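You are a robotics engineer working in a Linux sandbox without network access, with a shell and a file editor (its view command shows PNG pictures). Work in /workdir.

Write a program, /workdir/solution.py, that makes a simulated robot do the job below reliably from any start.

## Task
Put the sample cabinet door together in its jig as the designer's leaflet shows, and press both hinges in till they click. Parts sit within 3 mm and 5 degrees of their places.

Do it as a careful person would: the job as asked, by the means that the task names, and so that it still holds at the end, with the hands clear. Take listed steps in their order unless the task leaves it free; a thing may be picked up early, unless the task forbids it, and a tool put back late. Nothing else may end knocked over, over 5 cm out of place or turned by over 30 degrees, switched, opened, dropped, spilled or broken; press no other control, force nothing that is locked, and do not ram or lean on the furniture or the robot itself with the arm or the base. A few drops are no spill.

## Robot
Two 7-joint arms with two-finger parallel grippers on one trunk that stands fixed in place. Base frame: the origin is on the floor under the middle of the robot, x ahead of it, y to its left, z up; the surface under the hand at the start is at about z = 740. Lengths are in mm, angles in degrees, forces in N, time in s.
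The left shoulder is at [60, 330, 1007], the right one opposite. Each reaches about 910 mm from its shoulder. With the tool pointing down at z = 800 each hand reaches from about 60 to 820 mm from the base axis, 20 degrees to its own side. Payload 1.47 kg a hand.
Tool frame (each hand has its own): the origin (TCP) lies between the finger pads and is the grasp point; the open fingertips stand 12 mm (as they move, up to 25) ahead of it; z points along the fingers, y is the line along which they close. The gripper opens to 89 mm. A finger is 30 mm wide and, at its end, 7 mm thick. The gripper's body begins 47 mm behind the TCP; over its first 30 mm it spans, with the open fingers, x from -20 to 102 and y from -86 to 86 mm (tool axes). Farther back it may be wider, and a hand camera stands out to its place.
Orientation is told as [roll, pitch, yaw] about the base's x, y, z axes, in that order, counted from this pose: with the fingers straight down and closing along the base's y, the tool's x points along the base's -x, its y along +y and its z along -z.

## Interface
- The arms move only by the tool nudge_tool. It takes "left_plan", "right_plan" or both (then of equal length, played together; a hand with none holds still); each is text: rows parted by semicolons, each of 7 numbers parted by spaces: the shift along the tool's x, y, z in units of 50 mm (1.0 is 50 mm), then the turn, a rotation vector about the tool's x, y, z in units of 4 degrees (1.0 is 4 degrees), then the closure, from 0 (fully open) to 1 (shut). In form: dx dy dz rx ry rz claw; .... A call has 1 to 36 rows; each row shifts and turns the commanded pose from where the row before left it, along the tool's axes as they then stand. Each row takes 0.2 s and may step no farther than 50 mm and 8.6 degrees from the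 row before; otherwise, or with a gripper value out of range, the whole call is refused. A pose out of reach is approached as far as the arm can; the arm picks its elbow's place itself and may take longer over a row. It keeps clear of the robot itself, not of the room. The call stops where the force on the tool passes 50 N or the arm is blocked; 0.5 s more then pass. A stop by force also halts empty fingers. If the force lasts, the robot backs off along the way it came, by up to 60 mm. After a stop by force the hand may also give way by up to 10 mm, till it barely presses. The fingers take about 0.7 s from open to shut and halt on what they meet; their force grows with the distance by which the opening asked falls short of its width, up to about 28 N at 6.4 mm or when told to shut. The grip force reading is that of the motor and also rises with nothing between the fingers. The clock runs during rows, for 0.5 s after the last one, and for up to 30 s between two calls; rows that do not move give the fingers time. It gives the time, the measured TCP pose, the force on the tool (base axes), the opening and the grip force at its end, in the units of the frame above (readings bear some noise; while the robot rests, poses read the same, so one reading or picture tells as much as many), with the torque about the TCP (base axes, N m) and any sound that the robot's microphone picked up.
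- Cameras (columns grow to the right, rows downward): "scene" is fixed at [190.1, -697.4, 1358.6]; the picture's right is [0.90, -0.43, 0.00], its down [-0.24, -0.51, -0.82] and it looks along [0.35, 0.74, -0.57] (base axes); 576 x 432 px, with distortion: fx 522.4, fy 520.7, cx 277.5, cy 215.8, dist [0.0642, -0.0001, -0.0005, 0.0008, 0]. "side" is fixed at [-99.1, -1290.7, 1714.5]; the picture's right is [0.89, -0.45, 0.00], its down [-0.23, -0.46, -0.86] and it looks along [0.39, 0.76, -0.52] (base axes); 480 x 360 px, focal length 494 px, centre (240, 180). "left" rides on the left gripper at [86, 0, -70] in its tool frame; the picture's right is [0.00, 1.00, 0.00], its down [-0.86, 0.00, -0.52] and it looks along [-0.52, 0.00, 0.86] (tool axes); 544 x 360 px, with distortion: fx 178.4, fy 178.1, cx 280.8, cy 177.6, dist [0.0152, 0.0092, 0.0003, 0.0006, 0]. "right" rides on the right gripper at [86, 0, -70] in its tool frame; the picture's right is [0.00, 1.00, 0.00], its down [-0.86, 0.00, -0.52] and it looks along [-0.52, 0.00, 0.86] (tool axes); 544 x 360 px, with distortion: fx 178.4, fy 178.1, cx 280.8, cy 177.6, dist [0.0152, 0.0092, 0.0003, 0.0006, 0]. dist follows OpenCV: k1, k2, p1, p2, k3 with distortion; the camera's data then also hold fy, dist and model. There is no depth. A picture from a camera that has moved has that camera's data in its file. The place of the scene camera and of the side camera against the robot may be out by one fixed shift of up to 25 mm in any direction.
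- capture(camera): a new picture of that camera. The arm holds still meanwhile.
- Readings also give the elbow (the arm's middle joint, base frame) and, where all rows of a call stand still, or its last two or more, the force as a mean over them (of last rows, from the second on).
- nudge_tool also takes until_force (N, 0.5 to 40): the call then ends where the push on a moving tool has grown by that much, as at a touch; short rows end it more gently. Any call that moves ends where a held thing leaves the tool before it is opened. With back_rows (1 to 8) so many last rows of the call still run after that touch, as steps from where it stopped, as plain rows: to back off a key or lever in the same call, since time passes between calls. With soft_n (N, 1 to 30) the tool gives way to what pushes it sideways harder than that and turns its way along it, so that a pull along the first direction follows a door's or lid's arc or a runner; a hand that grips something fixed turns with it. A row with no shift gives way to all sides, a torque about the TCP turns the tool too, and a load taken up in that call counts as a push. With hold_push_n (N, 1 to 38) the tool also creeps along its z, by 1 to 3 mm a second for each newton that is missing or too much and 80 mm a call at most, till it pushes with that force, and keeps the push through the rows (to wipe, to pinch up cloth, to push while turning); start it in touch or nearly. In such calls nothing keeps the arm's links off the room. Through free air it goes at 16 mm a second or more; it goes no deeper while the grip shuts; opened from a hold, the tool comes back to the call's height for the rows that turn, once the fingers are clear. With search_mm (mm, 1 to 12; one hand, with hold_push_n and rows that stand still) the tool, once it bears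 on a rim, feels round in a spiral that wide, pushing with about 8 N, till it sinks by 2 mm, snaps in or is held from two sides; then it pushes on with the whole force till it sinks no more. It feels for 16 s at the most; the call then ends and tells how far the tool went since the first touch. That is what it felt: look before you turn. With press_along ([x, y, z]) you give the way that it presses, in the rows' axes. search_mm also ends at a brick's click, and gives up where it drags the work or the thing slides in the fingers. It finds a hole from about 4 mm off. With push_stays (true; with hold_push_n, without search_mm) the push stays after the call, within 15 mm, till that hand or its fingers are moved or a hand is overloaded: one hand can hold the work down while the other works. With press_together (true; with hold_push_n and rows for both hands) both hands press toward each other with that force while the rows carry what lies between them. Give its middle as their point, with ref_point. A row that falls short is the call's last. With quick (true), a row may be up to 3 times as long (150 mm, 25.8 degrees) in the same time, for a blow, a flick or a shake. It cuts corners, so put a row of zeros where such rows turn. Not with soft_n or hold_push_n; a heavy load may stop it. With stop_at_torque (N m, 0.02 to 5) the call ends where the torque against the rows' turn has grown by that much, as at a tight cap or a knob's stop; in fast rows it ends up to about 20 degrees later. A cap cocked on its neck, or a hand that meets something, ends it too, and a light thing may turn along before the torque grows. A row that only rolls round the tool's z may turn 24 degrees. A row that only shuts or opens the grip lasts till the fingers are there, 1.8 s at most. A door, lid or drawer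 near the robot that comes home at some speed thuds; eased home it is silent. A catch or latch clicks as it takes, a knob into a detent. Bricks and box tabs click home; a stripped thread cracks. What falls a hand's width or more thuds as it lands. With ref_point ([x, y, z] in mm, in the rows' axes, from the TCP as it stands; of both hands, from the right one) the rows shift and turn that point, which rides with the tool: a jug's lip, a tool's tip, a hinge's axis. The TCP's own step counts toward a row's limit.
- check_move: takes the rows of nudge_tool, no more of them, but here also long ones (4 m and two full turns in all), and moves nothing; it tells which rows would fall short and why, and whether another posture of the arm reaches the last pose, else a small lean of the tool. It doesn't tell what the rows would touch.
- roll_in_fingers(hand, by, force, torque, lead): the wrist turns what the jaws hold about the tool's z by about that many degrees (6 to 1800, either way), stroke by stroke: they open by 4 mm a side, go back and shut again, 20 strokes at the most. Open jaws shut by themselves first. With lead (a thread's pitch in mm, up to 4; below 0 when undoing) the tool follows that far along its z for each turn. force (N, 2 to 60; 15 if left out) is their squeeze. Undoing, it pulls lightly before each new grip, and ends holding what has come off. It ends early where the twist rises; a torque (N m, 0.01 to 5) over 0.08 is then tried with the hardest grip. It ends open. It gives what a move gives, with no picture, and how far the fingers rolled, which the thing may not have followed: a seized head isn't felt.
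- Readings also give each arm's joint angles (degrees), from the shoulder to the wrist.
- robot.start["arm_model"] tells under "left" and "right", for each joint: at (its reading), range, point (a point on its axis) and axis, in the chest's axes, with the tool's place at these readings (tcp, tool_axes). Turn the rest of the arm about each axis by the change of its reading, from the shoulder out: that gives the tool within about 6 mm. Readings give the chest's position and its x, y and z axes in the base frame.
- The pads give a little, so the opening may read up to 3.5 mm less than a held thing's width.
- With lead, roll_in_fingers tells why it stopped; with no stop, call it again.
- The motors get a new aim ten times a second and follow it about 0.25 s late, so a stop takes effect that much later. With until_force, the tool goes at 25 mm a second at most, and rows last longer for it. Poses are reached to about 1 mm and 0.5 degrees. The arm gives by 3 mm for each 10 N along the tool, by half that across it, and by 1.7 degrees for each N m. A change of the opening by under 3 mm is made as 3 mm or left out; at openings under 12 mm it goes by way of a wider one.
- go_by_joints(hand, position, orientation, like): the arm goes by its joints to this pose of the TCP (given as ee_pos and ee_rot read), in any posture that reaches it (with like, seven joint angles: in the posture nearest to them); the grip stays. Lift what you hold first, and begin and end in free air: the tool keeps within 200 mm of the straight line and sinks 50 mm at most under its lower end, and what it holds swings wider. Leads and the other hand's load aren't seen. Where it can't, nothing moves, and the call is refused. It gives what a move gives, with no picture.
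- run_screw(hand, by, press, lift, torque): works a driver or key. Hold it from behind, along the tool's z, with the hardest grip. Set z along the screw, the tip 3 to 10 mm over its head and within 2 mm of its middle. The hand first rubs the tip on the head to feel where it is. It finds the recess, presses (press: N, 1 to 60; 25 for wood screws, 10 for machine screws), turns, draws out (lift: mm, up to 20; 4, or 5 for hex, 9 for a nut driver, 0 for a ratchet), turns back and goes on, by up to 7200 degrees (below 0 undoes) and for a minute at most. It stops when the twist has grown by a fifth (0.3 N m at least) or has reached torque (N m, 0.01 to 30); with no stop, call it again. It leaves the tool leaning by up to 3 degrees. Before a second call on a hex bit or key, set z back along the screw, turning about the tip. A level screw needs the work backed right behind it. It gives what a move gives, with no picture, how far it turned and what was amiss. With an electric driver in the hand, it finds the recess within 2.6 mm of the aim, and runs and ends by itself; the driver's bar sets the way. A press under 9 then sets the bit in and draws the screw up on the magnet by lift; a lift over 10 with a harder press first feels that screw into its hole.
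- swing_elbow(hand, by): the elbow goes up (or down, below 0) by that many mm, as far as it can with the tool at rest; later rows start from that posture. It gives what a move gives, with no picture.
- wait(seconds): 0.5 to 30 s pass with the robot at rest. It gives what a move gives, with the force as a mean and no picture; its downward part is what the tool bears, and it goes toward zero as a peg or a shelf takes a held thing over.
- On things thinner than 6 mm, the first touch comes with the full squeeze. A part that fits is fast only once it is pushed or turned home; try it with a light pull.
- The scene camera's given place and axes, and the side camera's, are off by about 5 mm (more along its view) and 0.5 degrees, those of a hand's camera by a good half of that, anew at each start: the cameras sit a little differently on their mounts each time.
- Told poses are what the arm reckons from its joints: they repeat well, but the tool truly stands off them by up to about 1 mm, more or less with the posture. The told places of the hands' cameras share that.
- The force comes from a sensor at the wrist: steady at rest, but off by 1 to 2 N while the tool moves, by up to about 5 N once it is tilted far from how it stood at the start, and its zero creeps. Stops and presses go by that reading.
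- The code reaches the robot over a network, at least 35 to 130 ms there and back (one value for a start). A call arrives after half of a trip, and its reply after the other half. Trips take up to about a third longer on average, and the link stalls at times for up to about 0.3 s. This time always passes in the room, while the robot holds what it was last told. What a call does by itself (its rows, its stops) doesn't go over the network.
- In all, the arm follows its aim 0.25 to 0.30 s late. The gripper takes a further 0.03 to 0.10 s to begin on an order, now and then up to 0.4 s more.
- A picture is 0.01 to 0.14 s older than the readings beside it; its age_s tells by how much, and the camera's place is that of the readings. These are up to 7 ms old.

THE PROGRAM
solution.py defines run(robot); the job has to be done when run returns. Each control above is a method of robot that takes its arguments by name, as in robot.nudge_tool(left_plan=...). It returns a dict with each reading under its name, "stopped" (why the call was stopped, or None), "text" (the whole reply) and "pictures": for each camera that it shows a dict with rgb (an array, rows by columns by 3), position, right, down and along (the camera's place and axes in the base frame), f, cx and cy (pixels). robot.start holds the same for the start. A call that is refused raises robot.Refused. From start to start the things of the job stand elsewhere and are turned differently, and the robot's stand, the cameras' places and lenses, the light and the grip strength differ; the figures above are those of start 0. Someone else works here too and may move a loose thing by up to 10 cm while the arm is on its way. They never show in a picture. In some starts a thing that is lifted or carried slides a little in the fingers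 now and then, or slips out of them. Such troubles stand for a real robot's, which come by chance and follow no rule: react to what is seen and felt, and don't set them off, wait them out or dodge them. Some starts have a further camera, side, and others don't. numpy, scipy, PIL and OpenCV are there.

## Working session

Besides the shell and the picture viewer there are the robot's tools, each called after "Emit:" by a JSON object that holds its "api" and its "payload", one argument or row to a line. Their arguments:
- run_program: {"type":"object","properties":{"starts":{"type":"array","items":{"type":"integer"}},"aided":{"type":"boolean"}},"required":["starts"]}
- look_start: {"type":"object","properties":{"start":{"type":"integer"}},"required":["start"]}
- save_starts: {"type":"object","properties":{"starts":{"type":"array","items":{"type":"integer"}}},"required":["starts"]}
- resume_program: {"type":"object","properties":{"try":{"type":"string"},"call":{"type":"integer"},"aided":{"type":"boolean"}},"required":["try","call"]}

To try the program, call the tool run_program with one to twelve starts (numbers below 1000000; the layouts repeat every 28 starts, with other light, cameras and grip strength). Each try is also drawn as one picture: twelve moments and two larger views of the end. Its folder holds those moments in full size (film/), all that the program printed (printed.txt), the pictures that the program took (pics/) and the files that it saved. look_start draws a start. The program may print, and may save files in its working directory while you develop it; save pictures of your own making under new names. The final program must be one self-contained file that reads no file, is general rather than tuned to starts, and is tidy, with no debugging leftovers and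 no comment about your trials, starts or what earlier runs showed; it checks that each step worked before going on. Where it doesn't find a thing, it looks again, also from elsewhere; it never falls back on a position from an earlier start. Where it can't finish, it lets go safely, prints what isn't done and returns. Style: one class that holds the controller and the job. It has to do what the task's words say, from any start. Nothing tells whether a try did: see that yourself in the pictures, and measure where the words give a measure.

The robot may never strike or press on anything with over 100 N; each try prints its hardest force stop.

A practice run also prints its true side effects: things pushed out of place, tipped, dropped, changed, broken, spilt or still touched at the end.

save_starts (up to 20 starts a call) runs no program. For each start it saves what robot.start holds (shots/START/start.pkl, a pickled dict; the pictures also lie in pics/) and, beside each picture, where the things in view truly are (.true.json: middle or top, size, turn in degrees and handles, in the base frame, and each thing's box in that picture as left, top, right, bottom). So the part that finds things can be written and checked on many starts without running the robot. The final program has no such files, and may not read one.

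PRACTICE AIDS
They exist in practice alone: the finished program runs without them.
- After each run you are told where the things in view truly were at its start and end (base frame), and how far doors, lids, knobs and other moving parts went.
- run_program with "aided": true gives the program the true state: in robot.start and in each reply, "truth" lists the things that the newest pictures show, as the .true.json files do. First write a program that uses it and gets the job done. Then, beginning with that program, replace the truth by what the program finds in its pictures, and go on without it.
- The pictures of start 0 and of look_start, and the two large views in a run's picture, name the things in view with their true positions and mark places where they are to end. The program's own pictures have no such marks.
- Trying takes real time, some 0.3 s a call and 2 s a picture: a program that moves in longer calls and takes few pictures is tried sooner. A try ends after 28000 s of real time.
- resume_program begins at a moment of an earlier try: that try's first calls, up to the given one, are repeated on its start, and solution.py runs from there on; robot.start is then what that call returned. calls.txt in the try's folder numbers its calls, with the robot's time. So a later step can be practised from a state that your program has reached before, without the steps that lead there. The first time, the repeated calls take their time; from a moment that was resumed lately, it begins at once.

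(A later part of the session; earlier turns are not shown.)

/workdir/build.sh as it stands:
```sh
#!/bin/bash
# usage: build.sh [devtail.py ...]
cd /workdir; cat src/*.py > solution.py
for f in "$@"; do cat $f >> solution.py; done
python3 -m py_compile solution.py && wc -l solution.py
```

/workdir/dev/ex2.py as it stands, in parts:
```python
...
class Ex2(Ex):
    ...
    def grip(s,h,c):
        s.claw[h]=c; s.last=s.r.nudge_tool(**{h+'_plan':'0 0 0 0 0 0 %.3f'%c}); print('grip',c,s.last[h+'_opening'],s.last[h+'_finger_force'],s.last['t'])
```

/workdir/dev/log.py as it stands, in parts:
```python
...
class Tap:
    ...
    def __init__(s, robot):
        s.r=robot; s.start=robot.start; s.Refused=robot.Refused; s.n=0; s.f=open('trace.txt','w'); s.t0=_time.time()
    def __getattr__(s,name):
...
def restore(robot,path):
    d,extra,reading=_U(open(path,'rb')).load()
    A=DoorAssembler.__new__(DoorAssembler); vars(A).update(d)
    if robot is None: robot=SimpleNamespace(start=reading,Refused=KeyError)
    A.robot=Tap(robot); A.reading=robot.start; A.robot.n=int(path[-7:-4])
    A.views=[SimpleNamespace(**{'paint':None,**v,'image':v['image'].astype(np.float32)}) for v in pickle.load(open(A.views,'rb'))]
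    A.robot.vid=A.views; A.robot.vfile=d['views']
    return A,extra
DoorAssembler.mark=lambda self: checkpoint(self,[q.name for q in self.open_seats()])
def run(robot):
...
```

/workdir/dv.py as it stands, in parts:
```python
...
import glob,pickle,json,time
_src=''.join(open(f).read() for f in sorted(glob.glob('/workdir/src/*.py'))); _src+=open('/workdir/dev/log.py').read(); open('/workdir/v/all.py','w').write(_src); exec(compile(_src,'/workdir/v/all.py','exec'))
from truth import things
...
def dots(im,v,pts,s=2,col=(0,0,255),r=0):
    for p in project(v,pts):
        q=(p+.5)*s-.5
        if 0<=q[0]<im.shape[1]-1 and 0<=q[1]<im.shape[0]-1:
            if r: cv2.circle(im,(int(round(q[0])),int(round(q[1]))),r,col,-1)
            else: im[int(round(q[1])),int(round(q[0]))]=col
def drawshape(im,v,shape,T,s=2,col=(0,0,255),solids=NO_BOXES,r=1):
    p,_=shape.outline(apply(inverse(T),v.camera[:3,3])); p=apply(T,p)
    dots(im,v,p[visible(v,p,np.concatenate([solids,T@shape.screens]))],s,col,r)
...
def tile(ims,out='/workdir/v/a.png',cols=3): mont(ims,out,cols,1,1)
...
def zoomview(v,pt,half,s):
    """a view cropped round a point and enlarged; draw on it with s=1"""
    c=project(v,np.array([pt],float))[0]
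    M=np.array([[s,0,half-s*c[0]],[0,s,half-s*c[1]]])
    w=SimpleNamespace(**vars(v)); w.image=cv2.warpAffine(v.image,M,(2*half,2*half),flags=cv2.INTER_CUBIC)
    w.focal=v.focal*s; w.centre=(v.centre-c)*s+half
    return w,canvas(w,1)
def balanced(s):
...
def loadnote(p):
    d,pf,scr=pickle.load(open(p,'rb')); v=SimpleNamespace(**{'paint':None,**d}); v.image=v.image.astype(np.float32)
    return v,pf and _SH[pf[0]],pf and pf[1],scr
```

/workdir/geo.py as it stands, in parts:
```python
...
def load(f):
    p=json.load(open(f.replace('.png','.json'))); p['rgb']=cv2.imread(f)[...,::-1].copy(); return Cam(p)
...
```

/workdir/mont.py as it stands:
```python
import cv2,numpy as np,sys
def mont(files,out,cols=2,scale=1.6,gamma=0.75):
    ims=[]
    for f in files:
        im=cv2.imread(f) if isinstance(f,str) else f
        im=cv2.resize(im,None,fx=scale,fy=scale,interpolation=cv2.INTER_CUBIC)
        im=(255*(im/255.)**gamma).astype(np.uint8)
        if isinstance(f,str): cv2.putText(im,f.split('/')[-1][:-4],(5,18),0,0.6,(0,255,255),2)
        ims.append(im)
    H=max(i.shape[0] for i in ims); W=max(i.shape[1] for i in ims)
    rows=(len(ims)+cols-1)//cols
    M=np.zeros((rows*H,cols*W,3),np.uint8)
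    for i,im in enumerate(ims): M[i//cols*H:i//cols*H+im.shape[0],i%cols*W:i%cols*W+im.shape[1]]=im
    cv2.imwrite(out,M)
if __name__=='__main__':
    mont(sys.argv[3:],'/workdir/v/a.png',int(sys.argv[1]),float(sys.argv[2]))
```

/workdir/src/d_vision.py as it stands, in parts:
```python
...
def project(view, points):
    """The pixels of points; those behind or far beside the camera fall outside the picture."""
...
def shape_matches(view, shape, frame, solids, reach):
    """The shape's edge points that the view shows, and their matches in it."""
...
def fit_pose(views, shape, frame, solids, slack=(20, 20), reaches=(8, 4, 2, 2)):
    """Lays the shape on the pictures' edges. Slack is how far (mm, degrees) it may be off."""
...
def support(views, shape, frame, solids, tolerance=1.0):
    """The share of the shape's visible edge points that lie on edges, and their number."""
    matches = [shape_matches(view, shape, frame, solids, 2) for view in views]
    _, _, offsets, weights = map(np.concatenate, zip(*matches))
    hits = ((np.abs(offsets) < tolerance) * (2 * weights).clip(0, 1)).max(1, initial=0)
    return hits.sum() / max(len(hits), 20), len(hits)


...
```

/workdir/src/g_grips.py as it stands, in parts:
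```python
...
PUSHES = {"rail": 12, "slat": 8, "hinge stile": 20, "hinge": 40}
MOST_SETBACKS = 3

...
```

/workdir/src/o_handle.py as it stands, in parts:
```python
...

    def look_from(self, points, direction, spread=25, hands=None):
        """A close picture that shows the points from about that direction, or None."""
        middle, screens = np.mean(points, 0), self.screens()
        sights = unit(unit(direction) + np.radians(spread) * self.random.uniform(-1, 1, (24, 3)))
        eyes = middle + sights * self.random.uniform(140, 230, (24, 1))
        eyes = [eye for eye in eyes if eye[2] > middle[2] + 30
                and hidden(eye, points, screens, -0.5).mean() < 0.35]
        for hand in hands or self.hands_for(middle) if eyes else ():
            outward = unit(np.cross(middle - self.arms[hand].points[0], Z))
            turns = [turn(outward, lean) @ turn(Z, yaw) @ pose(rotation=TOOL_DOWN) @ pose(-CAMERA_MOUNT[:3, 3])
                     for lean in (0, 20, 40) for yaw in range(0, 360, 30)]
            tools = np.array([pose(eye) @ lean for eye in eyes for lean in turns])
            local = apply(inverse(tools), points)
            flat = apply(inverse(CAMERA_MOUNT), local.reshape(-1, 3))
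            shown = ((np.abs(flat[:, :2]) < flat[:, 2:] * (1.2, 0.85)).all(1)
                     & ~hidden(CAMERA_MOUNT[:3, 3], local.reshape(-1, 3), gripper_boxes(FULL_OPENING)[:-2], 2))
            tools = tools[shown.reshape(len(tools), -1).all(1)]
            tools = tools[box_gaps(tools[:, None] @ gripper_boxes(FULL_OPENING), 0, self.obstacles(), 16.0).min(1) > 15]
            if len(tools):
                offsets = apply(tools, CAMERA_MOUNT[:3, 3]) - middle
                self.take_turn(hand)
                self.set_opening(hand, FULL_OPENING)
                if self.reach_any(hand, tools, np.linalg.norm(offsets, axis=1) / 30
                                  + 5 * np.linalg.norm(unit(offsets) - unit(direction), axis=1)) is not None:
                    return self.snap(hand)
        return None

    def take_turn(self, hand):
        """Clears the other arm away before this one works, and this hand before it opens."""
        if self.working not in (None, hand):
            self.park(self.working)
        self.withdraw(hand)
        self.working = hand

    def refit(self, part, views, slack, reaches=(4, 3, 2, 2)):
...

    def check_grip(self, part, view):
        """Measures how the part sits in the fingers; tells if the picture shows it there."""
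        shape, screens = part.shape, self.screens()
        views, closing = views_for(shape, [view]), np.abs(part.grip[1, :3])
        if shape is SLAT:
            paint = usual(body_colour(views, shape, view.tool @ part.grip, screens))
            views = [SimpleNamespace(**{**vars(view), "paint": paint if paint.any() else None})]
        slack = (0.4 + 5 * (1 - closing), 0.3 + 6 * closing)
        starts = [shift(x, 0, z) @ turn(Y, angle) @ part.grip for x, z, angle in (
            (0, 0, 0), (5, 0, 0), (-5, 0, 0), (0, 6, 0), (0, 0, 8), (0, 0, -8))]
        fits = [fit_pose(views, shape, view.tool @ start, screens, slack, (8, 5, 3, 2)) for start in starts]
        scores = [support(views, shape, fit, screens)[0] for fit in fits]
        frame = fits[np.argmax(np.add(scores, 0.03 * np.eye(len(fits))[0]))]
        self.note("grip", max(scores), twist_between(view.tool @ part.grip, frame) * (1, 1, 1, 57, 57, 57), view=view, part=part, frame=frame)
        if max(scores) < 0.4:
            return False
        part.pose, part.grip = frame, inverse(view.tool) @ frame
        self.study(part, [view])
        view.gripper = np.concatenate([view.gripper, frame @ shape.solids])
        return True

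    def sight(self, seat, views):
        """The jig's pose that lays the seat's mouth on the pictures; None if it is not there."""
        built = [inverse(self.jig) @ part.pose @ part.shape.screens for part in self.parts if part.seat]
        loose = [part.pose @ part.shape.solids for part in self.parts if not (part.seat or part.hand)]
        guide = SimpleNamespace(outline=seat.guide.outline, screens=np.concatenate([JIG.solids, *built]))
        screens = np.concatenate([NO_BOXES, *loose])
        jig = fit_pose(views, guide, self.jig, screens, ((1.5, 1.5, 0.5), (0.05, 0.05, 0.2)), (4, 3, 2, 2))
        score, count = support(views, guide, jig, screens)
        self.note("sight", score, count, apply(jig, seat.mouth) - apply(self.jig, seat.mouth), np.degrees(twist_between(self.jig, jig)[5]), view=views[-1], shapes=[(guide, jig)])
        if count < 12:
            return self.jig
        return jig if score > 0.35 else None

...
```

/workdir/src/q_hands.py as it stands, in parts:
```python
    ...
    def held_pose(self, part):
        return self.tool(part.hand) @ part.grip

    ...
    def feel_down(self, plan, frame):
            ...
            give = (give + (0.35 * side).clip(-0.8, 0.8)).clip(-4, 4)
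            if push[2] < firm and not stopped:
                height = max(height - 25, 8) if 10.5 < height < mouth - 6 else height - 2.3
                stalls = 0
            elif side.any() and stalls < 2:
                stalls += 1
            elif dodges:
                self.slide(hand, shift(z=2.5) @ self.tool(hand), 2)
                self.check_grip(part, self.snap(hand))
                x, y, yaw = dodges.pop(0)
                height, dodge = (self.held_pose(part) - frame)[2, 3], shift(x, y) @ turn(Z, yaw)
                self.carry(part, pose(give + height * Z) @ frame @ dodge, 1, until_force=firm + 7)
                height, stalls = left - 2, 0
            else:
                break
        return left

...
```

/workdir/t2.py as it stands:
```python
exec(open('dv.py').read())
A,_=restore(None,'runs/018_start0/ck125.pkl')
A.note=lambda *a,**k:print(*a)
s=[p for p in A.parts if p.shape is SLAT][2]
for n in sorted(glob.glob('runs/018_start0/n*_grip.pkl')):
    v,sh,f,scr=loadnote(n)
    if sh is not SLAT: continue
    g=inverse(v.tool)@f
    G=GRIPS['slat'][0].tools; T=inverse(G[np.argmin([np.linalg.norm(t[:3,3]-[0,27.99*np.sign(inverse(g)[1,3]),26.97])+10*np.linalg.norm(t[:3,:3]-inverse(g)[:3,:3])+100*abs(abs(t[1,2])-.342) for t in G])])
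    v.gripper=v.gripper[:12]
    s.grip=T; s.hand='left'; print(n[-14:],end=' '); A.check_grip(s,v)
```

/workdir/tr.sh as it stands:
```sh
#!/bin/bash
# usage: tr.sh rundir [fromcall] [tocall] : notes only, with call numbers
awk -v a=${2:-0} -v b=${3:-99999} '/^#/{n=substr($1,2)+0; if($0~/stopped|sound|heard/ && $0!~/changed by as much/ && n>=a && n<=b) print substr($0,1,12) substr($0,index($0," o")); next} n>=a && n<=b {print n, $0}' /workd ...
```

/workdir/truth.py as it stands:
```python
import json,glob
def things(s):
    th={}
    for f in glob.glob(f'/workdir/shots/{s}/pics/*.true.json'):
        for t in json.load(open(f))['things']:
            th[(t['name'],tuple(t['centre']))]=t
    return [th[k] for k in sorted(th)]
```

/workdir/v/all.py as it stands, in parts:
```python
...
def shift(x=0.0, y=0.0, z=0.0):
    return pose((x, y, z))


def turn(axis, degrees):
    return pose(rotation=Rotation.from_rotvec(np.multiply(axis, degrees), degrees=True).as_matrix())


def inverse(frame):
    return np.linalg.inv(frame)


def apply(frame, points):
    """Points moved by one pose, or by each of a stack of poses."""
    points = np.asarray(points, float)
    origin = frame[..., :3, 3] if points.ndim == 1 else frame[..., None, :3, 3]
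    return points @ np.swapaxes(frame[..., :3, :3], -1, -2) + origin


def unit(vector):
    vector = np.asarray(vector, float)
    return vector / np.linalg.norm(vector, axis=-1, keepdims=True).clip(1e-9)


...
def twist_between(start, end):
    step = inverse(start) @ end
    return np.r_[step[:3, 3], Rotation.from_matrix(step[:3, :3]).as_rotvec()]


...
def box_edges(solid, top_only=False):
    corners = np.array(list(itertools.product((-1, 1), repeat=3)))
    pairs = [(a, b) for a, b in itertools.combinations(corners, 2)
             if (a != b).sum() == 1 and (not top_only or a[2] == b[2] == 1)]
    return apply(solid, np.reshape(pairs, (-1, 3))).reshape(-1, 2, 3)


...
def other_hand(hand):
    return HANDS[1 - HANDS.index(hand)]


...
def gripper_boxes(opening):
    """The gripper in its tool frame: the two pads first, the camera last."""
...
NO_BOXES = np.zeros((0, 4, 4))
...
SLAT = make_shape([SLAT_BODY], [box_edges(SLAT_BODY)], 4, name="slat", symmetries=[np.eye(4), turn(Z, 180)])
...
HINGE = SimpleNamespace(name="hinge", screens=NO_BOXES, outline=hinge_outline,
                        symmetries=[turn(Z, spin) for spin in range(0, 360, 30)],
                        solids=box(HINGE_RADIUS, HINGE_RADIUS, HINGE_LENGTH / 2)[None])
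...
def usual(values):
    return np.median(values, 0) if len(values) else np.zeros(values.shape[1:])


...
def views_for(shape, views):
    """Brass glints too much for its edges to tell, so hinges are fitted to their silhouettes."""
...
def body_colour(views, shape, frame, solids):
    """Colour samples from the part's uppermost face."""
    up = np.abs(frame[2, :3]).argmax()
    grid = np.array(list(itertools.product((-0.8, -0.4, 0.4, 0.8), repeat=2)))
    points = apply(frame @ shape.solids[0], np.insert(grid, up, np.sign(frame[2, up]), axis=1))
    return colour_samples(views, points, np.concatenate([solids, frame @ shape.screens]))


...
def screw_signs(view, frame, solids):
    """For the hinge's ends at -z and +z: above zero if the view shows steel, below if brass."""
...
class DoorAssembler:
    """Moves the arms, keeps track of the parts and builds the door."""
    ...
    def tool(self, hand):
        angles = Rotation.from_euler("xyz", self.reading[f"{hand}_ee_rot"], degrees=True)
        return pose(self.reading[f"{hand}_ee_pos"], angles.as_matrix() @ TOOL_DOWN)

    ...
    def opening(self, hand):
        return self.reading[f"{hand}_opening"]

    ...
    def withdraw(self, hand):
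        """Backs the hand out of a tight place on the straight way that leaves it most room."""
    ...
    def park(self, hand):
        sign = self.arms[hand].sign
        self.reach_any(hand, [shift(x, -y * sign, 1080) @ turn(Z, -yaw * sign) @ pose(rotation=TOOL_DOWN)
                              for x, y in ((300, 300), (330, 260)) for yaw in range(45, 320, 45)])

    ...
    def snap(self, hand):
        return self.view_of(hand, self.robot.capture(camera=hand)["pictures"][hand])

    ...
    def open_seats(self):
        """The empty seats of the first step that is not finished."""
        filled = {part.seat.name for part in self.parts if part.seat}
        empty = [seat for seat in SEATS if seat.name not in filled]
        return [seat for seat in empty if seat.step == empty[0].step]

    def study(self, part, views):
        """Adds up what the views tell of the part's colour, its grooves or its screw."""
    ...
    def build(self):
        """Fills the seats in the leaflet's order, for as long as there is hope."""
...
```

```bash
cd /workdir && cat >> t2.py <<'E'
    w,im=zoomview(v,apply(v.tool@T,(0,-np.sign(inverse(T)[1,3])*45,20)),240,5)
    drawshape(im,w,SLAT,v.tool@T,1,r=2); ims=globals().setdefault('ims',[]); ims.append(im)
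    v.paint=usual(body_colour([v],SLAT,v.tool@T,NO_BOXES)); p,sl,o,wt=shape_matches(v,SLAT,v.tool@T,NO_BOXES,3)
    if len(ims)==2: print(v.paint); print(np.c_[apply(inverse(v.tool@T),p),o[:,0],wt[:,0],sl@(v.tool@T)[:3,:3]])
tile(ims[:3])
E
python3 t2.py
```

```text
/n141_grip.pkl grip 0.8181818 [ 0.07 -2.07  6.62 -7.65  0.05 -0.02]
/n143_grip.pkl grip 0.7212886 [-0.04 -3.36 -8.58 -3.3   0.01  0.08]
[21.68 58.44 58.28]
[[ -4.    49.32  20.     0.15   0.84  -1.66  -0.     0.03]
 [ -4.    53.27  20.    -0.4    0.91  -1.67  -0.     0.03]
 [ -4.    57.22  20.    -0.42   0.91  -1.69  -0.     0.03]
 [ -4.    61.16  20.    -0.44   0.9   -1.7   -0.     0.03]
 [ -4.    65.11  20.    -0.46   0.9   -1.71   0.     0.03]
 [ -4.    69.05  20.    -0.44   0.9   -1.72  -0.     0.03]
 [ -4.    73.   -16.36  99.     0.     1.27  -0.19   0.  ]
 [ -4.    73.   -12.73  99.     0.     1.31  -0.2   -0.  ]
 [ -4.    73.    -9.09  99.     0.     1.34  -0.2   -0.  ]
 [ -4.    73.    -5.45  99.     0.     1.38  -0.21  -0.  ]
 [ -4.    73.    -1.82  99.     0.     1.42  -0.21  -0.  ]
 [ -4.    73.     1.82  99.     0.     1.46  -0.22  -0.  ]
 [ -4.    73.     5.45  99.     0.     1.51  -0.23   0.  ]
 [ -4.    73.     9.09  99.     0.     1.56  -0.23  -0.  ]
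 [ -4.    73.    12.73   0.32   0.86   1.61  -0.24  -0.  ]
 [ -4.    73.    16.36   0.4    0.86   1.66  -0.25   0.  ]
 [ -1.33  73.   -20.    99.     0.     0.     1.26  -0.09]
 [  1.33  73.   -20.    99.     0.     0.     1.26  -0.09]
 [ -1.33  73.    20.     0.88   0.71   0.     1.73  -0.17]
 [  1.33  73.    20.     0.85   0.71  -0.     1.73  -0.17]
 [  4.    49.32  20.     2.04   0.74  -1.67  -0.    -0.1 ]
 [  4.    53.27  20.     1.95   0.72  -1.68   0.    -0.11]
 [  4.    57.22  20.    -0.86   0.84  -1.69   0.    -0.11]
 [  4.    61.16  20.    -0.59   0.84  -1.7    0.    -0.11]
 [  4.    65.11  20.    -0.63   0.84  -1.71  -0.    -0.11]
 [  4.    69.05  20.     2.05   0.79  -1.73  -0.    -0.11]
 [  4.    73.   -16.36  99.     0.     1.1    0.69   0.  ]
 [  4.    73.   -12.73  99.     0.     1.13   0.7   -0.  ]
 [  4.    73.    -9.09  99.     0.     1.16   0.72   0.  ]
 [  4.    73.    -5.45  99.     0.     1.19   0.74   0.  ]
 [  4.    73.    -1.82  99.     0.     1.23   0.77  -0.  ]
 [  4.    73.     1.82  99.     0.     1.26   0.79  -0.  ]
 [  4.    73.     5.45  99.     0.     1.3    0.81  -0.  ]
 [  4.    73.     9.09  99.     0.     1.34   0.84   0.  ]
 [  4.    73.    12.73  99.     0.     1.38   0.87   0.  ]
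 [  4.    73.    16.36  -2.92   0.34   1.43   0.89   0.  ]]
/n196_grip.pkl grip 0.71428573 [-0.12  3.61  5.05  8.33 -0.03 -0.07]
/n248_grip.pkl grip 0.56737876 [-0.13  3.07  5.28  6.2  -0.02 -0.08]
```

View /workdir/v/a.png

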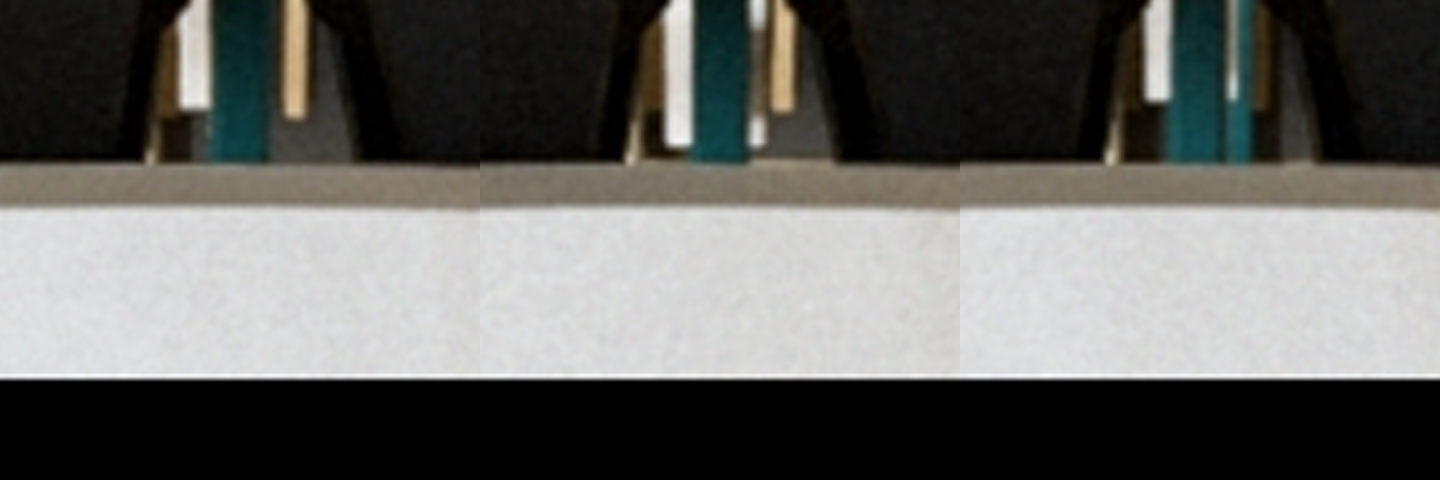

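```bash
cd /workdir && python3 - <<'E'
import json,glob,numpy as np
np.set_printoptions(suppress=True,precision=2)
f=sorted(glob.glob('shots/0/pics/*.true.json'))[0]; d=json.load(open(f)); print(f, str(d)[:500])
for s in range(0,28,2):
    c=json.load(open(f'shots/{s}/pics/000_scene.json')); print(s,np.round(c['position']),np.round(c['along'],2),round(c['f']),len(glob.glob(f'shots/{s}/pics/*side.png')),end=' | ')
E
```

```text
shots/0/pics/000_left.true.json {'time_s': 0.0, 'things': [{'name': 'end rail', 'centre': [760.0, -153.0, 760.0], 'size': [45.0, 22.0, 143.0], 'yaw': 153.0, 'tilt': 90, 'foot_top_z': [749.0, 771.0], 'box': [130, 224, 175, 248]}, {'name': 'middle rail', 'centre': [749.0, -63.0, 760.0], 'size': [45.0, 22.0, 143.0], 'yaw': 85.0, 'tilt': 90, 'foot_top_z': [749.0, 771.0], 'box': [168, 216, 188, 241]}, {'name': 'end rail', 'centre': [570.0, -304.0, 760.0], 'size': [45.0, 22.0, 143.0], 'yaw': -171.0, 'tilt': 90, 'foot_top_z': [749.0,
0 [ 190. -697. 1359.] [ 0.35  0.74 -0.57] 522 1 | 2 [ 104. -917. 1610.] [ 0.36  0.7  -0.62] 587 1 | 4 [  -3. -646. 1351.] [ 0.55  0.6  -0.58] 579 1 | 6 [ -77. -804. 2281.] [ 0.3   0.47 -0.83] 587 1 | 8 [ 411. -661. 1522.] [ 0.14  0.67 -0.73] 412 1 | 10 [ 129. -609. 1355.] [ 0.41  0.72 -0.56] 544 1 | 12 [ 424. -676. 1547.] [ 0.15  0.64 -0.75] 414 1 | 14 [ 282. -731. 1458.] [ 0.25  0.71 -0.66] 487 1 | 16 [  837. -1032.  1639.] [-0.28  0.74 -0.62] 587 1 | 18 [ 106. -773. 1418.] [ 0.38  0.73 -0.56] 587 1 | 20 [ 606. -650. 1517.] [-0.04  0.68 -0.74] 429 1 | 22 [ 260. -826. 1398.] [ 0.22  0.79 -0.57] 556 1 | 24 [ 811. -522. 1642.] [-0.33  0.47 -0.82] 402 1 | 26 [   91. -1014.  1613.] [ 0.35  0.73 -0.59] 587 1 | 
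```

```bash
cd /workdir && python3 - <<'E'
s=open('src/o_handle.py').read()
a=s.index('    def check_grip'); b=s.index('    def sight')
s=s[:a]+'''    def fit_grip(self, part, views, slides, slack):
        """The held part's likeliest pose from each of the slides in the fingers, and its support."""
        shape, screens, tool = part.shape, self.screens(), self.tool(part.hand)
        views, closing = views_for(shape, views), np.abs(part.grip[1, :3])
        slack = (0.4 + np.multiply(slack[0], 1 - closing), 0.3 + slack[1] * closing)
        fits = [fit_pose(views, shape, tool @ shift(x, 0, z) @ turn(Y, angle) @ part.grip, screens, slack,
                         (8, 5, 3, 2)) for x, z, angle in slides]
        scores = [support(views, shape, fit, screens)[0] + 0.05 * (not any(slide))
                  for fit, slide in zip(fits, slides)]
        frame = fits[np.argmax(scores)]
        self.note("grip%d" % len(views), max(scores), twist_between(tool @ part.grip, frame) * (1, 1, 1, 57, 57, 57), self.truth(part, frame), view=views[-1], part=part, frame=frame)
        return frame, max(scores)

    def check_grip(self, part, view, doubtful=False):
        """Measures how the part sits in the fingers; tells if the pictures show it there.

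        The hand's own camera sees a slat edge on and can only tell where it ends. If the part
        seems to have slid, the other hand's camera looks at it from the side.
        """
        shape, believed = part.shape, self.held_pose(part)
        if shape is SLAT:
            paint = usual(body_colour([view], shape, believed, NO_BOXES))
            painted = SimpleNamespace(**{**vars(view), "paint": paint if paint.any() else None})
            frame, score = self.fit_grip(part, [painted], SLIDES[:1], ((0, 4, 0), 0))
        else:
            frame, score = self.fit_grip(part, [view], SLIDES[:7], (5, 6))
        corners = box_edges(shape.solids[0]).reshape(-1, 3)
        if doubtful or score < 0.3 or np.abs(apply(frame, corners) - apply(believed, corners)).max() > 3:
            beside = self.look_at_load(part)
            if beside is not None:
                frame, score = self.fit_grip(part, [view, beside], SLIDES, (6, 8))
        if score < 0.3:
            return False
        part.pose, part.grip = frame, inverse(view.tool) @ frame
        self.study(part, [view])
        view.gripper = np.concatenate([view.gripper, frame @ shape.solids])
        return True

    def look_at_load(self, part):
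        """A picture of the held part from the side, taken by the other hand, or None."""
        tool, watcher = self.tool(part.hand), other_hand(part.hand)
        gripper = tool @ gripper_boxes(self.opening(part.hand))
        points = apply(self.held_pose(part) @ part.shape.solids[0], list(itertools.product((-1, 1), repeat=3)))
        toward = unit((self.arms[watcher].points[0] - tool[:3, 3]) * (1, 1, 0))
        side = tool[:3, 1] * np.sign(tool[:3, 1] @ toward)
        view = self.look_from(points, side + 0.5 * toward + 0.6 * Z, [watcher], gripper, 180)
        if view is not None:
            view.gripper = np.concatenate([view.gripper, gripper])
            self.park(watcher)
        return view

'''+s[b:]
s=s.replace('''    def look_from(self, points, direction, spread=25, hands=None):
        """A close picture that shows the points from about that direction, or None."""
        middle, screens = np.mean(points, 0), self.screens()
        sights = unit(unit(direction) + np.radians(spread) * self.random.uniform(-1, 1, (24, 3)))
        eyes = middle + sights * self.random.uniform(140, 230, (24, 1))
''','''    def look_from(self, points, direction, hands=None, in_the_way=NO_BOXES, nearest=140):
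        """A close picture that shows the points from about that direction, or None."""
        middle, screens = np.mean(points, 0), np.concatenate([self.screens(), in_the_way])
        sights = unit(unit(direction) + 0.45 * self.random.uniform(-1, 1, (24, 3)))
        eyes = middle + sights * nearest * self.random.uniform(1, 1.65, (24, 1))
''')
s=s.replace('''        if self.working not in (None, hand):
            self.park(self.working)
        self.withdraw(hand)
        self.working = hand
''','''        if not self.held[other_hand(hand)]:
            if self.working == other_hand(hand):
                self.park(self.working)
            self.working = hand
        self.withdraw(hand)
''')
open('src/o_handle.py','w').write(s)
s=open('src/g_grips.py').read()
s=s.replace('''MOST_SETBACKS''','''# Shifts along the tool's x and z and turns about its y by which a part may have slid.
SLIDES = [(0, 0, 0), (5, 0, 0), (-5, 0, 0), (0, 6, 0), (0, 0, 8), (0, 0, -8), (0, 12, 0),
          (12, 0, 0), (-12, 0, 0), (0, 0, 18), (0, 0, -18)]
MOST_SETBACKS''',1)
open('src/g_grips.py','w').write(s)
s=open('src/q_hands.py').read()
s=s.replace('''                self.check_grip(part, self.snap(hand))
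''','''                self.check_grip(part, self.snap(hand), left > mouth + 2)
''')
open('src/q_hands.py','w').write(s)
s=open('dev/log.py').read()
s=s.replace("            s.n+=1\n","            s.n+=1\n            if name=='capture': s.true=r.get('truth')\n")
s=s.replace("s.t0=_time.time()","s.t0=_time.time(); s.true=None")
s=s.replace("DoorAssembler.mark=",'''def _truth(self,part,frame):
    T=[t for t in (self.robot.true or []) if part.shape.name in t['name'].replace('hinge stile','stile' if part.shape is HINGE else 'hinge stile')]
    if not T: return ''
    t=min(T,key=lambda t:np.linalg.norm(t['centre']-frame[:3,3])); ext=np.abs((frame@part.shape.solids)[:,2,:3]).sum(1)+(frame@part.shape.solids)[:,2,3]
    return 'T%s tilt %s/%.0f'%(np.round(t['centre']-frame[:3,3],1),t.get('tilt'),np.degrees(np.arccos(min(1,abs(frame[2,2])))))
DoorAssembler.truth=_truth
DoorAssembler.mark=''')
open('dev/log.py','w').write(s)
E
cat > rs.sh <<'E'
#!/bin/bash
# usage: rs.sh rundirprefix call : build a solution that resumes from a checkpoint
d=$(ls -d /workdir/runs/$1*)
cat > /workdir/dev/resume.py <<F
def run(robot):
    A,_=restore(robot,'$d/ck$(printf %03d $2).pkl')
    $3
    A.build(); A.park(A.working); print([s.name for s in A.open_seats()])
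F
/workdir/build.sh dev/log.py dev/resume.py
E
chmod +x rs.sh; ./rs.sh 018 125; sed -i 's/^MOST_SETBACKS = 3/MOST_SETBACKS = 1/' src/g_grips.py;  ./rs.sh 018 125
```

```text
2001 solution.py
2001 solution.py
```

Emit:
{"api": "resume_program", "payload": {
  "try": "018_start0",
  "call": 125,
  "aided": true
}}

```text
start 0: the program ran to its end; ended at 828 s after 378 calls; force stops 3, the hardest at 51 N; side effects: none; picture: runs/019_start0/film.png
truly, at the start (base frame, mm): end rail middle [760.0, -153.0, 760.0], turned 153.0 degrees; middle rail middle [749.0, -63.0, 760.0], turned 85.0 degrees; end rail middle [570.0, -304.0, 760.0], turned -171.0 degrees; beadboard slat middle [485.0, 330.0, 769.0], turned -90.0 degrees; beadboard slat middle [593.0, 330.0, 769.0], turned -90.0 degrees; beadboard slat middle [755.0, 330.0, 769.0], turned -90.0 degrees; beadboard slat middle [539.0, 330.0, 769.0], turned -90.0 degrees; beadboard slat middle [647.0, 330.0, 769.0], turned -90.0 degrees; beadboard slat middle [701.0, 330.0, 769.0], turned -90.0 degrees; hinge stile middle [480.0, -7.0, 771.0], turned -99.0 degrees; barrel hinge middle [677.0, -102.0, 756.0], turned -145.0 degrees; barrel hinge middle [662.0, -266.0, 756.0], turned 55.0 degrees; knob stile middle [600.0, 20.0, 771.0], turned -90.0 degrees; door kit board middle [625.0, 20.0, 756.0], turned -90.0 degrees
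truly, at the end (base frame, mm): end rail middle [616.0, 196.0, 847.0], turned -90.0 degrees; middle rail middle [616.0, 19.0, 847.0], turned -90.0 degrees; end rail middle [615.0, -159.0, 847.0], turned 90.0 degrees; beadboard slat middle [615.0, 109.0, 846.0], turned 90.0 degrees; beadboard slat middle [615.0, 108.0, 806.0], turned 90.0 degrees; beadboard slat middle [616.0, 108.0, 886.0], turned -90.0 degrees; beadboard slat middle [616.0, -70.0, 886.0], turned 90.0 degrees; beadboard slat middle [615.0, -69.0, 806.0], turned 90.0 degrees; beadboard slat middle [616.0, -69.0, 846.0], turned 90.0 degrees; hinge stile middle [616.0, 19.0, 923.0], turned -90.0 degrees; barrel hinge middle [517.0, -120.0, 756.0], turned -151.0 degrees; barrel hinge middle [616.0, 149.0, 947.0], turned 175.0 degrees
truly, parts that move: drink can ring pull turns from 0 (shut) to 100 (open) degrees: -0 at the start, -0 to -0 on the way, -0 at the end
SETBACK
['the right hinge']
```

```bash
cd /workdir && ./tr.sh 019 0 9999 | grep -v -e ' feel ' -e ' pick ' -e ' sight ' -e checkpoint | cut -c1-200 | head -120
```

```text
 plan left slat the teal slat of row 1 4.74 [3.88 0.02 0.85] 0 [0. 0.34 -0.94 0. 27.99 26.97] [1. 1.]
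140 grip1 0.70 [0.08 -2.83 -0. 0.01 0.08 -0.02] T[0.3 -4.2 1.3] tilt 0/0
142 grip1 0.55 [0.06 2.31 -0. -0. 0.01 -0.05] T[0. -1.7 1.3] tilt 0/0
155 left -2.45
158 seated 1.00
158 plan left slat the cream slat of row 1 4.69 [3.88 0. 0.81] 0 [0. 0.34 -0.94 0. 27.99 26.97] [-1. -1.]
169 grip1 0.72 [-0.01 0.02 0.01 0. 0.08 0.06] T[-0.5 0.4 1.2] tilt 0/0
171 grip1 0.87 [0.01 0.04 0.02 -0.01 0.09 0.04] T[0. -0.3 0.5] tilt 0/0
184 left -1.90
187 seated 0.99
187 plan left slat the teal slat of row 2 1.48 [1.47 0.01 0. ] 0 [-0. -0. -1. -0. 0. 21.27] [1. 1.]
198 grip1 0.48 [-0.2 0.46 0.01 -0. -0.04 -0.09] T[-0.3 0.4 1.2] tilt 0/0
200 grip1 0.48 [0.01 1.75 0.11 0.07 0. -0. ] T[-0.2 1.5 0.7] tilt 0/0
212 left -2.17
215 seated 0.99
215 plan left slat the cream slat of row 2 1.98 [1.9 0.06 0.01] 0 [0. 0.34 -0.94 0. -8.51 23.37] [-1. -1.]
226 grip1 0.60 [0.2 0.12 0.04 0.02 0.03 -0.16] T[-0.1 -0.1 0.8] tilt 0/0
228 grip1 0.58 [-0.01 0.05 0.02 0. -0. 0.06] T[0.3 -0.4 0.5] tilt 0/0
240 left -1.05
243 seated 0.79
243 plan left slat the teal slat of row 3 1.84 [1.47 0.38 0. ] 0 [0. -0. -1. 0. 0. 21.27] [1. 1.]
253 grip1 0.41 [0.05 0.6 -0.12 0.08 0.01 -0.06] T[0.2 0.4 -0.2] tilt 1/0
255 grip1 0.42 [-0.02 -0.02 -0.02 -0. -0. -0.07] T[-0.4 -0.5 0. ] tilt 1/0
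266 left -0.75
269 seated 0.93
269 plan left slat the cream slat of row 3 2.28 [2. 0.01 0.27] 0 [-0. 0.17 -0.98 -0. -4.32 24.49] [-1. -1.]
281 grip1 0.79 [-0.08 -0.39 0.03 -0.05 0.01 -0.02] T[-0.4 -0.8 -0.4] tilt 0/0
283 grip1 0.81 [-0. 0.01 0.01 -0.02 0.02 -0.02] T[-0. -0.6 -1.4] tilt 0/0
293 left -0.66
296 seated 0.97
296 plan left hinge stile the hinge stile 1.16 [1.16 0. 0. ] 0 [0. -0. -1. 0. 0. 16.86] [0. 0.]
308 grip1 1.05 [0.02 -0. -0.56 -0.03 0. -0.06] T[-0.4 0.1 -1.9] tilt 0/0
310 grip1 1.05 [-0. 0. 0.01 -0.05 -0. -0.01] T[-0.4 -0.5 -1. ] tilt 0/0
319 left 1.27
322 seated 1.00
328 examine -1 0.90 [1.7 0. ]
328 plan right hinge the left hinge 2.04 [1.75 0.29 0. ] 10 [1. 0. 0. -22.06 0. -10.67] [1.7 0. ]
340 grip1 0.40 [0.58 0.01 -0.26 -0. 0.39 0. ] T[-0.9 0.2 0.5] tilt 2/0
342 grip1 0.51 [-1.34 0.07 -0.74 -0.01 -1.39 0. ] T[0.1 0.7 0.1] tilt 2/1
346 left 0.38
358 press 14.69 14.38 [-0.1 0.5 0. ]
359 press 13.19 13.38 [-0.2 0.3 -0.1]
360 press 11.69 10.88 [-0.2 0.3 0. ]
361 press 10.19 10.18 [-0.2 0.3 0.1]
362 press 8.69 8.38 [-0.1 0.3 0. ]
363 press 7.19 7.08 [-0.2 0.4 0.1]
364 press 5.69 4.88 [-0.2 0. 0.1]
365 press 4.19 3.38 [-0.2 0.3 0.3]
366 press 2.69 3.28 [-0.3 0.3 2. ]
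367 press 1.19 3.28 [-0.7 0.6 4.9]
368 press -0.31 2.98 [-0.8 0.7 6.1]
369 press -1.81 2.98 [-1.1 1. 8.8]
370 press -3.31 2.88 [-1. 1.5 9.7]
371 press -4.81 2.88 [-1.3 1.7 12.4]
372 press -6.31 2.88 [-1.3 1.6 13.4]
#373 t590/45 o0.0 heard: snap
373 press -7.81 2.08 [-1.8 2.2 25.4]
374 press -9.31 1.78 [-2.5 3.6 38.7]
#375 t594/46 o0.0 stopped in row 9 (left hand): the force on the tool passed its limit at 50 N (the readings are from after the stop); the commanded pose is now the measu
375 press -10.81 2.18 [-0.5 0.6 3.7]
376 press -12.31 1.98 [-0.3 0.9 19.4]
377 press -13.81 1.78 [-1.7 3.1 37.8]
#378 t602/48 o0.0 stopped in row 9 (left hand): the force on the tool passed its limit at 51 N (the readings are from after the stop); the commanded pose is now the measu
378 press -15.31 2.28 [-0.7 -0.1 4.4]
379 press -16.81 1.58 [-1. 1.9 25.8]
#380 t610/49 o0.0 stopped in row 14 (left hand): the force on the tool passed its limit at 50 N (the readings are from after the stop); the commanded pose is now the meas
380 press -18.31 2.28 [-0.3 -0.1 4.7]
381 press -19.81 1.88 [-0.5 1.8 29.5]
382 pressed 1.88
389 examine -1 0.85 [0.63 0. ]
391 examine -1 0.82 [-1.08 0. ]
391 plan right hinge None 8.73 [2.57 0.74 5.42] 0.00 [1. 0. 0. -23.06 0. -16. ] [-1.08 0. ]
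401 -- refused go_by_joints it found no way there; nothing moved
406 grip1 0.58 [-0.08 0.04 -1.27 -0. -1.15 -0. ] T[0.8 -0.7 -0.8] tilt 92/89
408 grip1 0.40 [-0.44 0.06 -0.04 -0.01 -0.38 0. ] T[0.2 -1. -2.2] tilt 90/90
410 left 1.70
413 staged 0.86
417 examine 1 0.18 [-0.74 0. ]
419 examine -1 0.21 [-0.74 0. ]
422 examine 1 0.13 [-0.74 0. ]
426 examine -1 0.23 [-0.74 0. ]
426 plan right hinge the right hinge 2.42 [1.75 0. 0.67] 10 [1. -0. 0. -22.06 -0. 10.67] [-0.74 0. ]
440 grip1 0.60 [1.72 -0.03 -1.46 0. -3.79 0. ] T[-0.4 0.6 0.7] tilt 180/4
442 grip1 0.51 [4.67 0. 0.44 -0. -20.92 0. ] T[-5.5 0.2 1.4] tilt 176/21
448 grip2 0.85 [-0.78 -0.14 1.46 -0.01 5. -0. ] T[0.2 -0.9 -0.3] tilt 176/5
449 left inf
459 SETBACK
499 jig moved [0.25 -0.15 -0.27 0. 0. -0. ]
499 in seat the right hinge 0.00
499 stock [('hinge', ([517., -120., 758.]), ([-0.74, -1.88]))]
```

```bash
cd /workdir && cat > t2.py <<'E'
exec(open('dv.py').read())
ims=[]
for n in sorted(glob.glob('runs/019_start0/n*.pkl')):
    k=int(n.split('/n')[-1][:3])
    if k<323: continue
    v,sh,f,scr=loadnote(n)
    if sh is not HINGE: continue
    d=np.linalg.norm(v.camera[:3,3]-f[:3,3])
    w,im=zoomview(v,f[:3,3],110,d/24); 
    for e,c in ((-1,(255,0,0)),(1,(0,0,255))): dots(im,w,apply(f,[(0,0,16*e)]),1,c,1)
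    cv2.putText(im,n.split('/')[-1][1:-4]+' %.0f'%d+str(screw_signs(v,f,scr).round(1)),(2,12),0,.4,(0,255,255)); ims.append(im)
tile(ims,cols=6)
E
python3 t2.py
```

```text
(no output)
```

View /workdir/v/a.png

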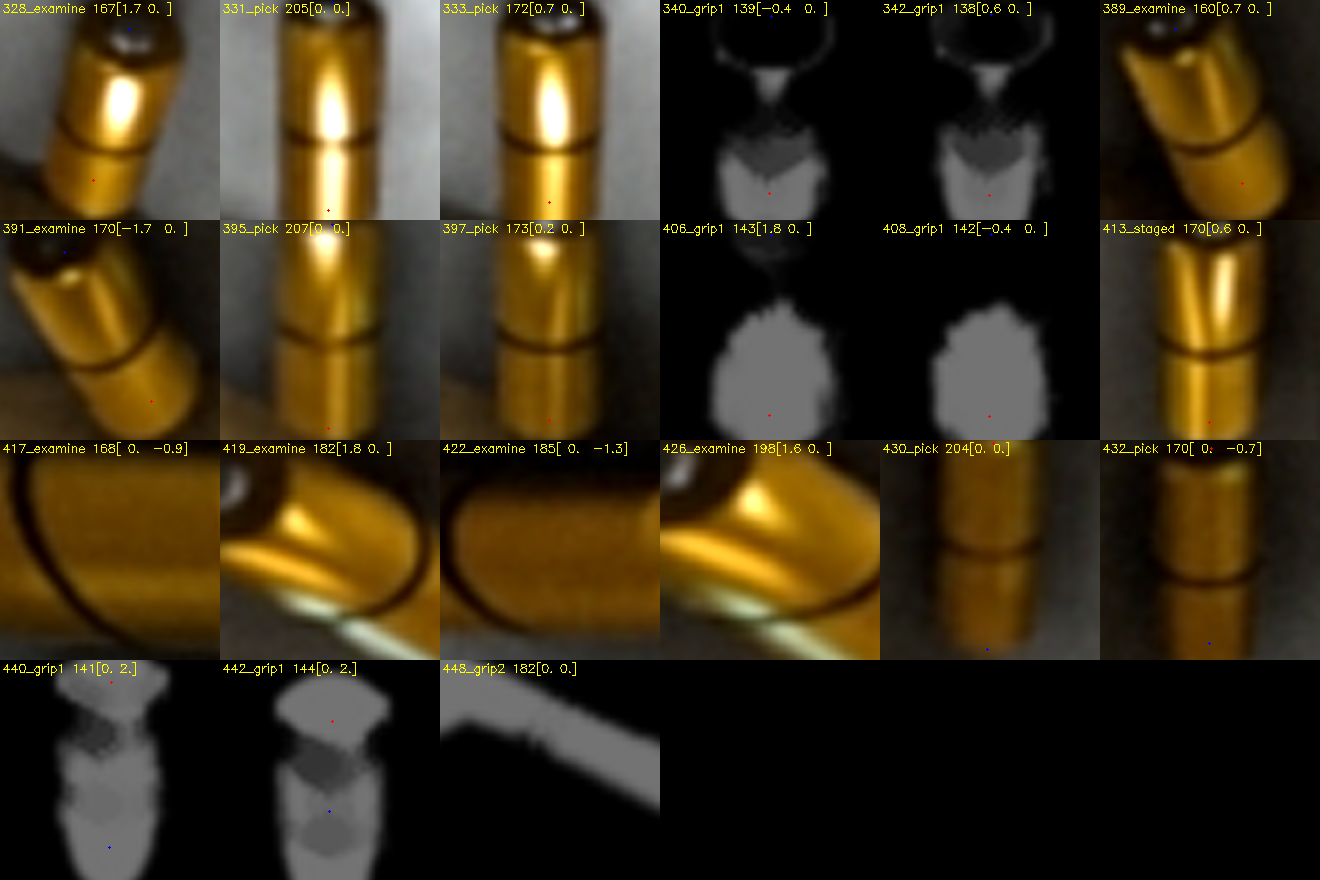

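```bash
cd /workdir && ls runs/019_start0/pics | tail -3; cat > t2.py <<'E'
exec(open('dv.py').read())
ims=[]
for n in sorted(glob.glob('runs/019_start0/n*.pkl')):
    k=int(n.split('/n')[-1][:3])
    if k<323: continue
    v,sh,f,scr=loadnote(n)
    if sh is not HINGE: continue
    c=glob.glob(f'runs/019_start0/pics/*{k:03d}_{v.hand}.png')+glob.glob(f'runs/019_start0/pics/*{k-125:03d}_{v.hand}.png')
    if 'grip2' in n:
        c=[x for kk in range(k,k-8,-1) for x in glob.glob(f'runs/019_start0/pics/*{kk:03d}_{v.hand}.png')]
    if 'grip' in n and c: v.image=cv2.imread(c[0])[...,::-1].astype(np.float32)
    if k in (417,419,422,426): f=loadnote('runs/019_start0/n430_pick.pkl')[2]
    d=np.linalg.norm(v.camera[:3,3]-f[:3,3])
    w,im=zoomview(v,f[:3,3],110,np.median(1/np.linalg.norm(project(v,f[:3,3]+np.r_[v.camera[:3,:2].T])-project(v,f[None,:3,3]),axis=1))*5); 
    im=np.clip(255*(im/255.)**.7,0,255).astype(np.uint8)
    for e,c in ((-1,(255,0,0)),(1,(0,0,255))): dots(im,w,apply(f,[(0,0,16*e)]),1,c,1)
    cv2.putText(im,n.split('/')[-1][1:-4]+' %.0f'%d+str(screw_signs(v,f,scr).round(1)),(2,12),0,.4,(0,255,255)); ims.append(im)
tile(ims,cols=7)
E
python3 t2.py
```

```text
547_left.png
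552_left.json
552_left.png
```

View /workdir/v/a.png

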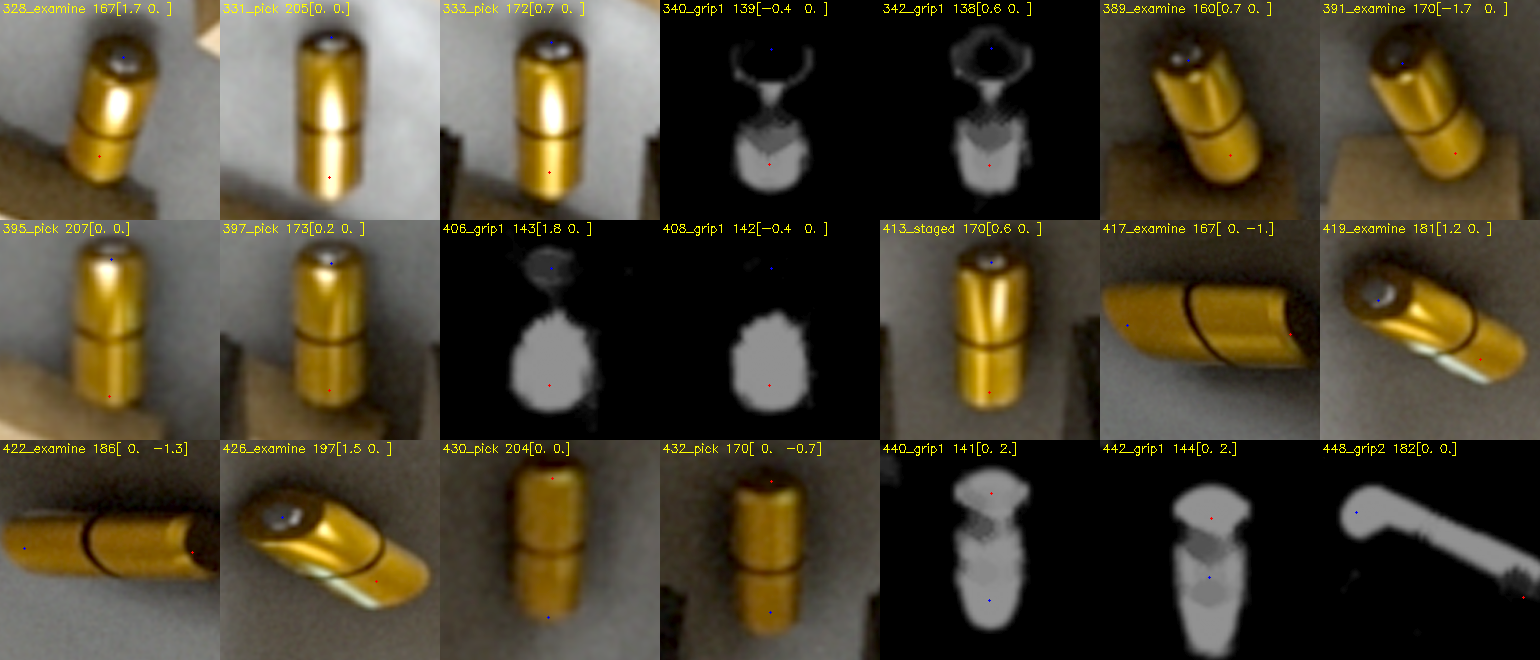

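```bash
cd /workdir && cat t1.py | head -30; cat > t2.py <<'E'
exec(open('dv.py').read())
rows=[]
for s in range(28):
    V,J,C=balanced(s); P=pickle.load(open(f'v/parts{s}.pkl','rb'))
    if s==0: print(type(P), str(P)[:300])
    break
E
python3 t2.py
```

```text
exec(open('dv.py').read())
import sys
for s in map(int,sys.argv[1:]):
    V,J,C=balanced(s); t0=time.time()
    L=find_leaflet(V,J); print(s,end='')
    so=np.concatenate([J@np.concatenate([JIG.solids,RACKS,ROOM[:2]]),L@LEAFLET.solids]); P=[]
    for shape,n,name,exp in ((STILE,1,'hinge stile',()),(SLAT,6,'slat',J@RACK_PLACES),(RAIL,3,'rail',()),(HINGE,2,'barrel',())):
        R=find_parts(V,shape,n,J,so,exp); T=[t for t in things(s) if name in t['name']]
        so=np.concatenate([so]+[r@shape.solids for r in R])
        if len(R)<n: print(' MISSING',name,end='')
        P+=[(shape,r,min(T,key=lambda t:np.linalg.norm(r[:3,3]-t['centre']))) for r in R]
    pickle.dump((L,[(p[0].name,p[1],p[2]['name']) for p in P]),open(f'v/parts{s}.pkl','wb'))
    for shape,r,t in P:
        o=so[np.linalg.norm(so[:,:3,3]-r[:3,3],axis=1)>0.01]; d=np.linalg.norm(r[:3,3]-t['centre'])
        if shape is RAIL: print(' |',t['name'][0],sum(groove_signs(v,r,o) for v in V).round(1),end='')
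        if shape is HINGE: print(' | H %.2f/%.1f'%(likelihood(views_for(HINGE,V),shape,r,o),d),'%.2f'%r[2,2],sum(screw_signs(v,r,o) for v in V).round(1),end='')
        elif d>2.2: print(' | FAR',t['name'],d.round(1),end='')
    print()
<class 'tuple'> (array([[  1.  ,  -0.01,   0.  , 860.47],
       [  0.01,   1.  ,   0.  ,  -2.13],
       [ -0.  ,  -0.  ,   1.  , 739.62],
       [  0.  ,   0.  ,   0.  ,   1.  ]]), [('hinge stile', array([[  0.99,   0.16,   0.  , 480.06],
       [ -0.16,   0.99,   0.  ,  -7.28],
       [ -0.  ,  -0.  ,   1.  , 77
```

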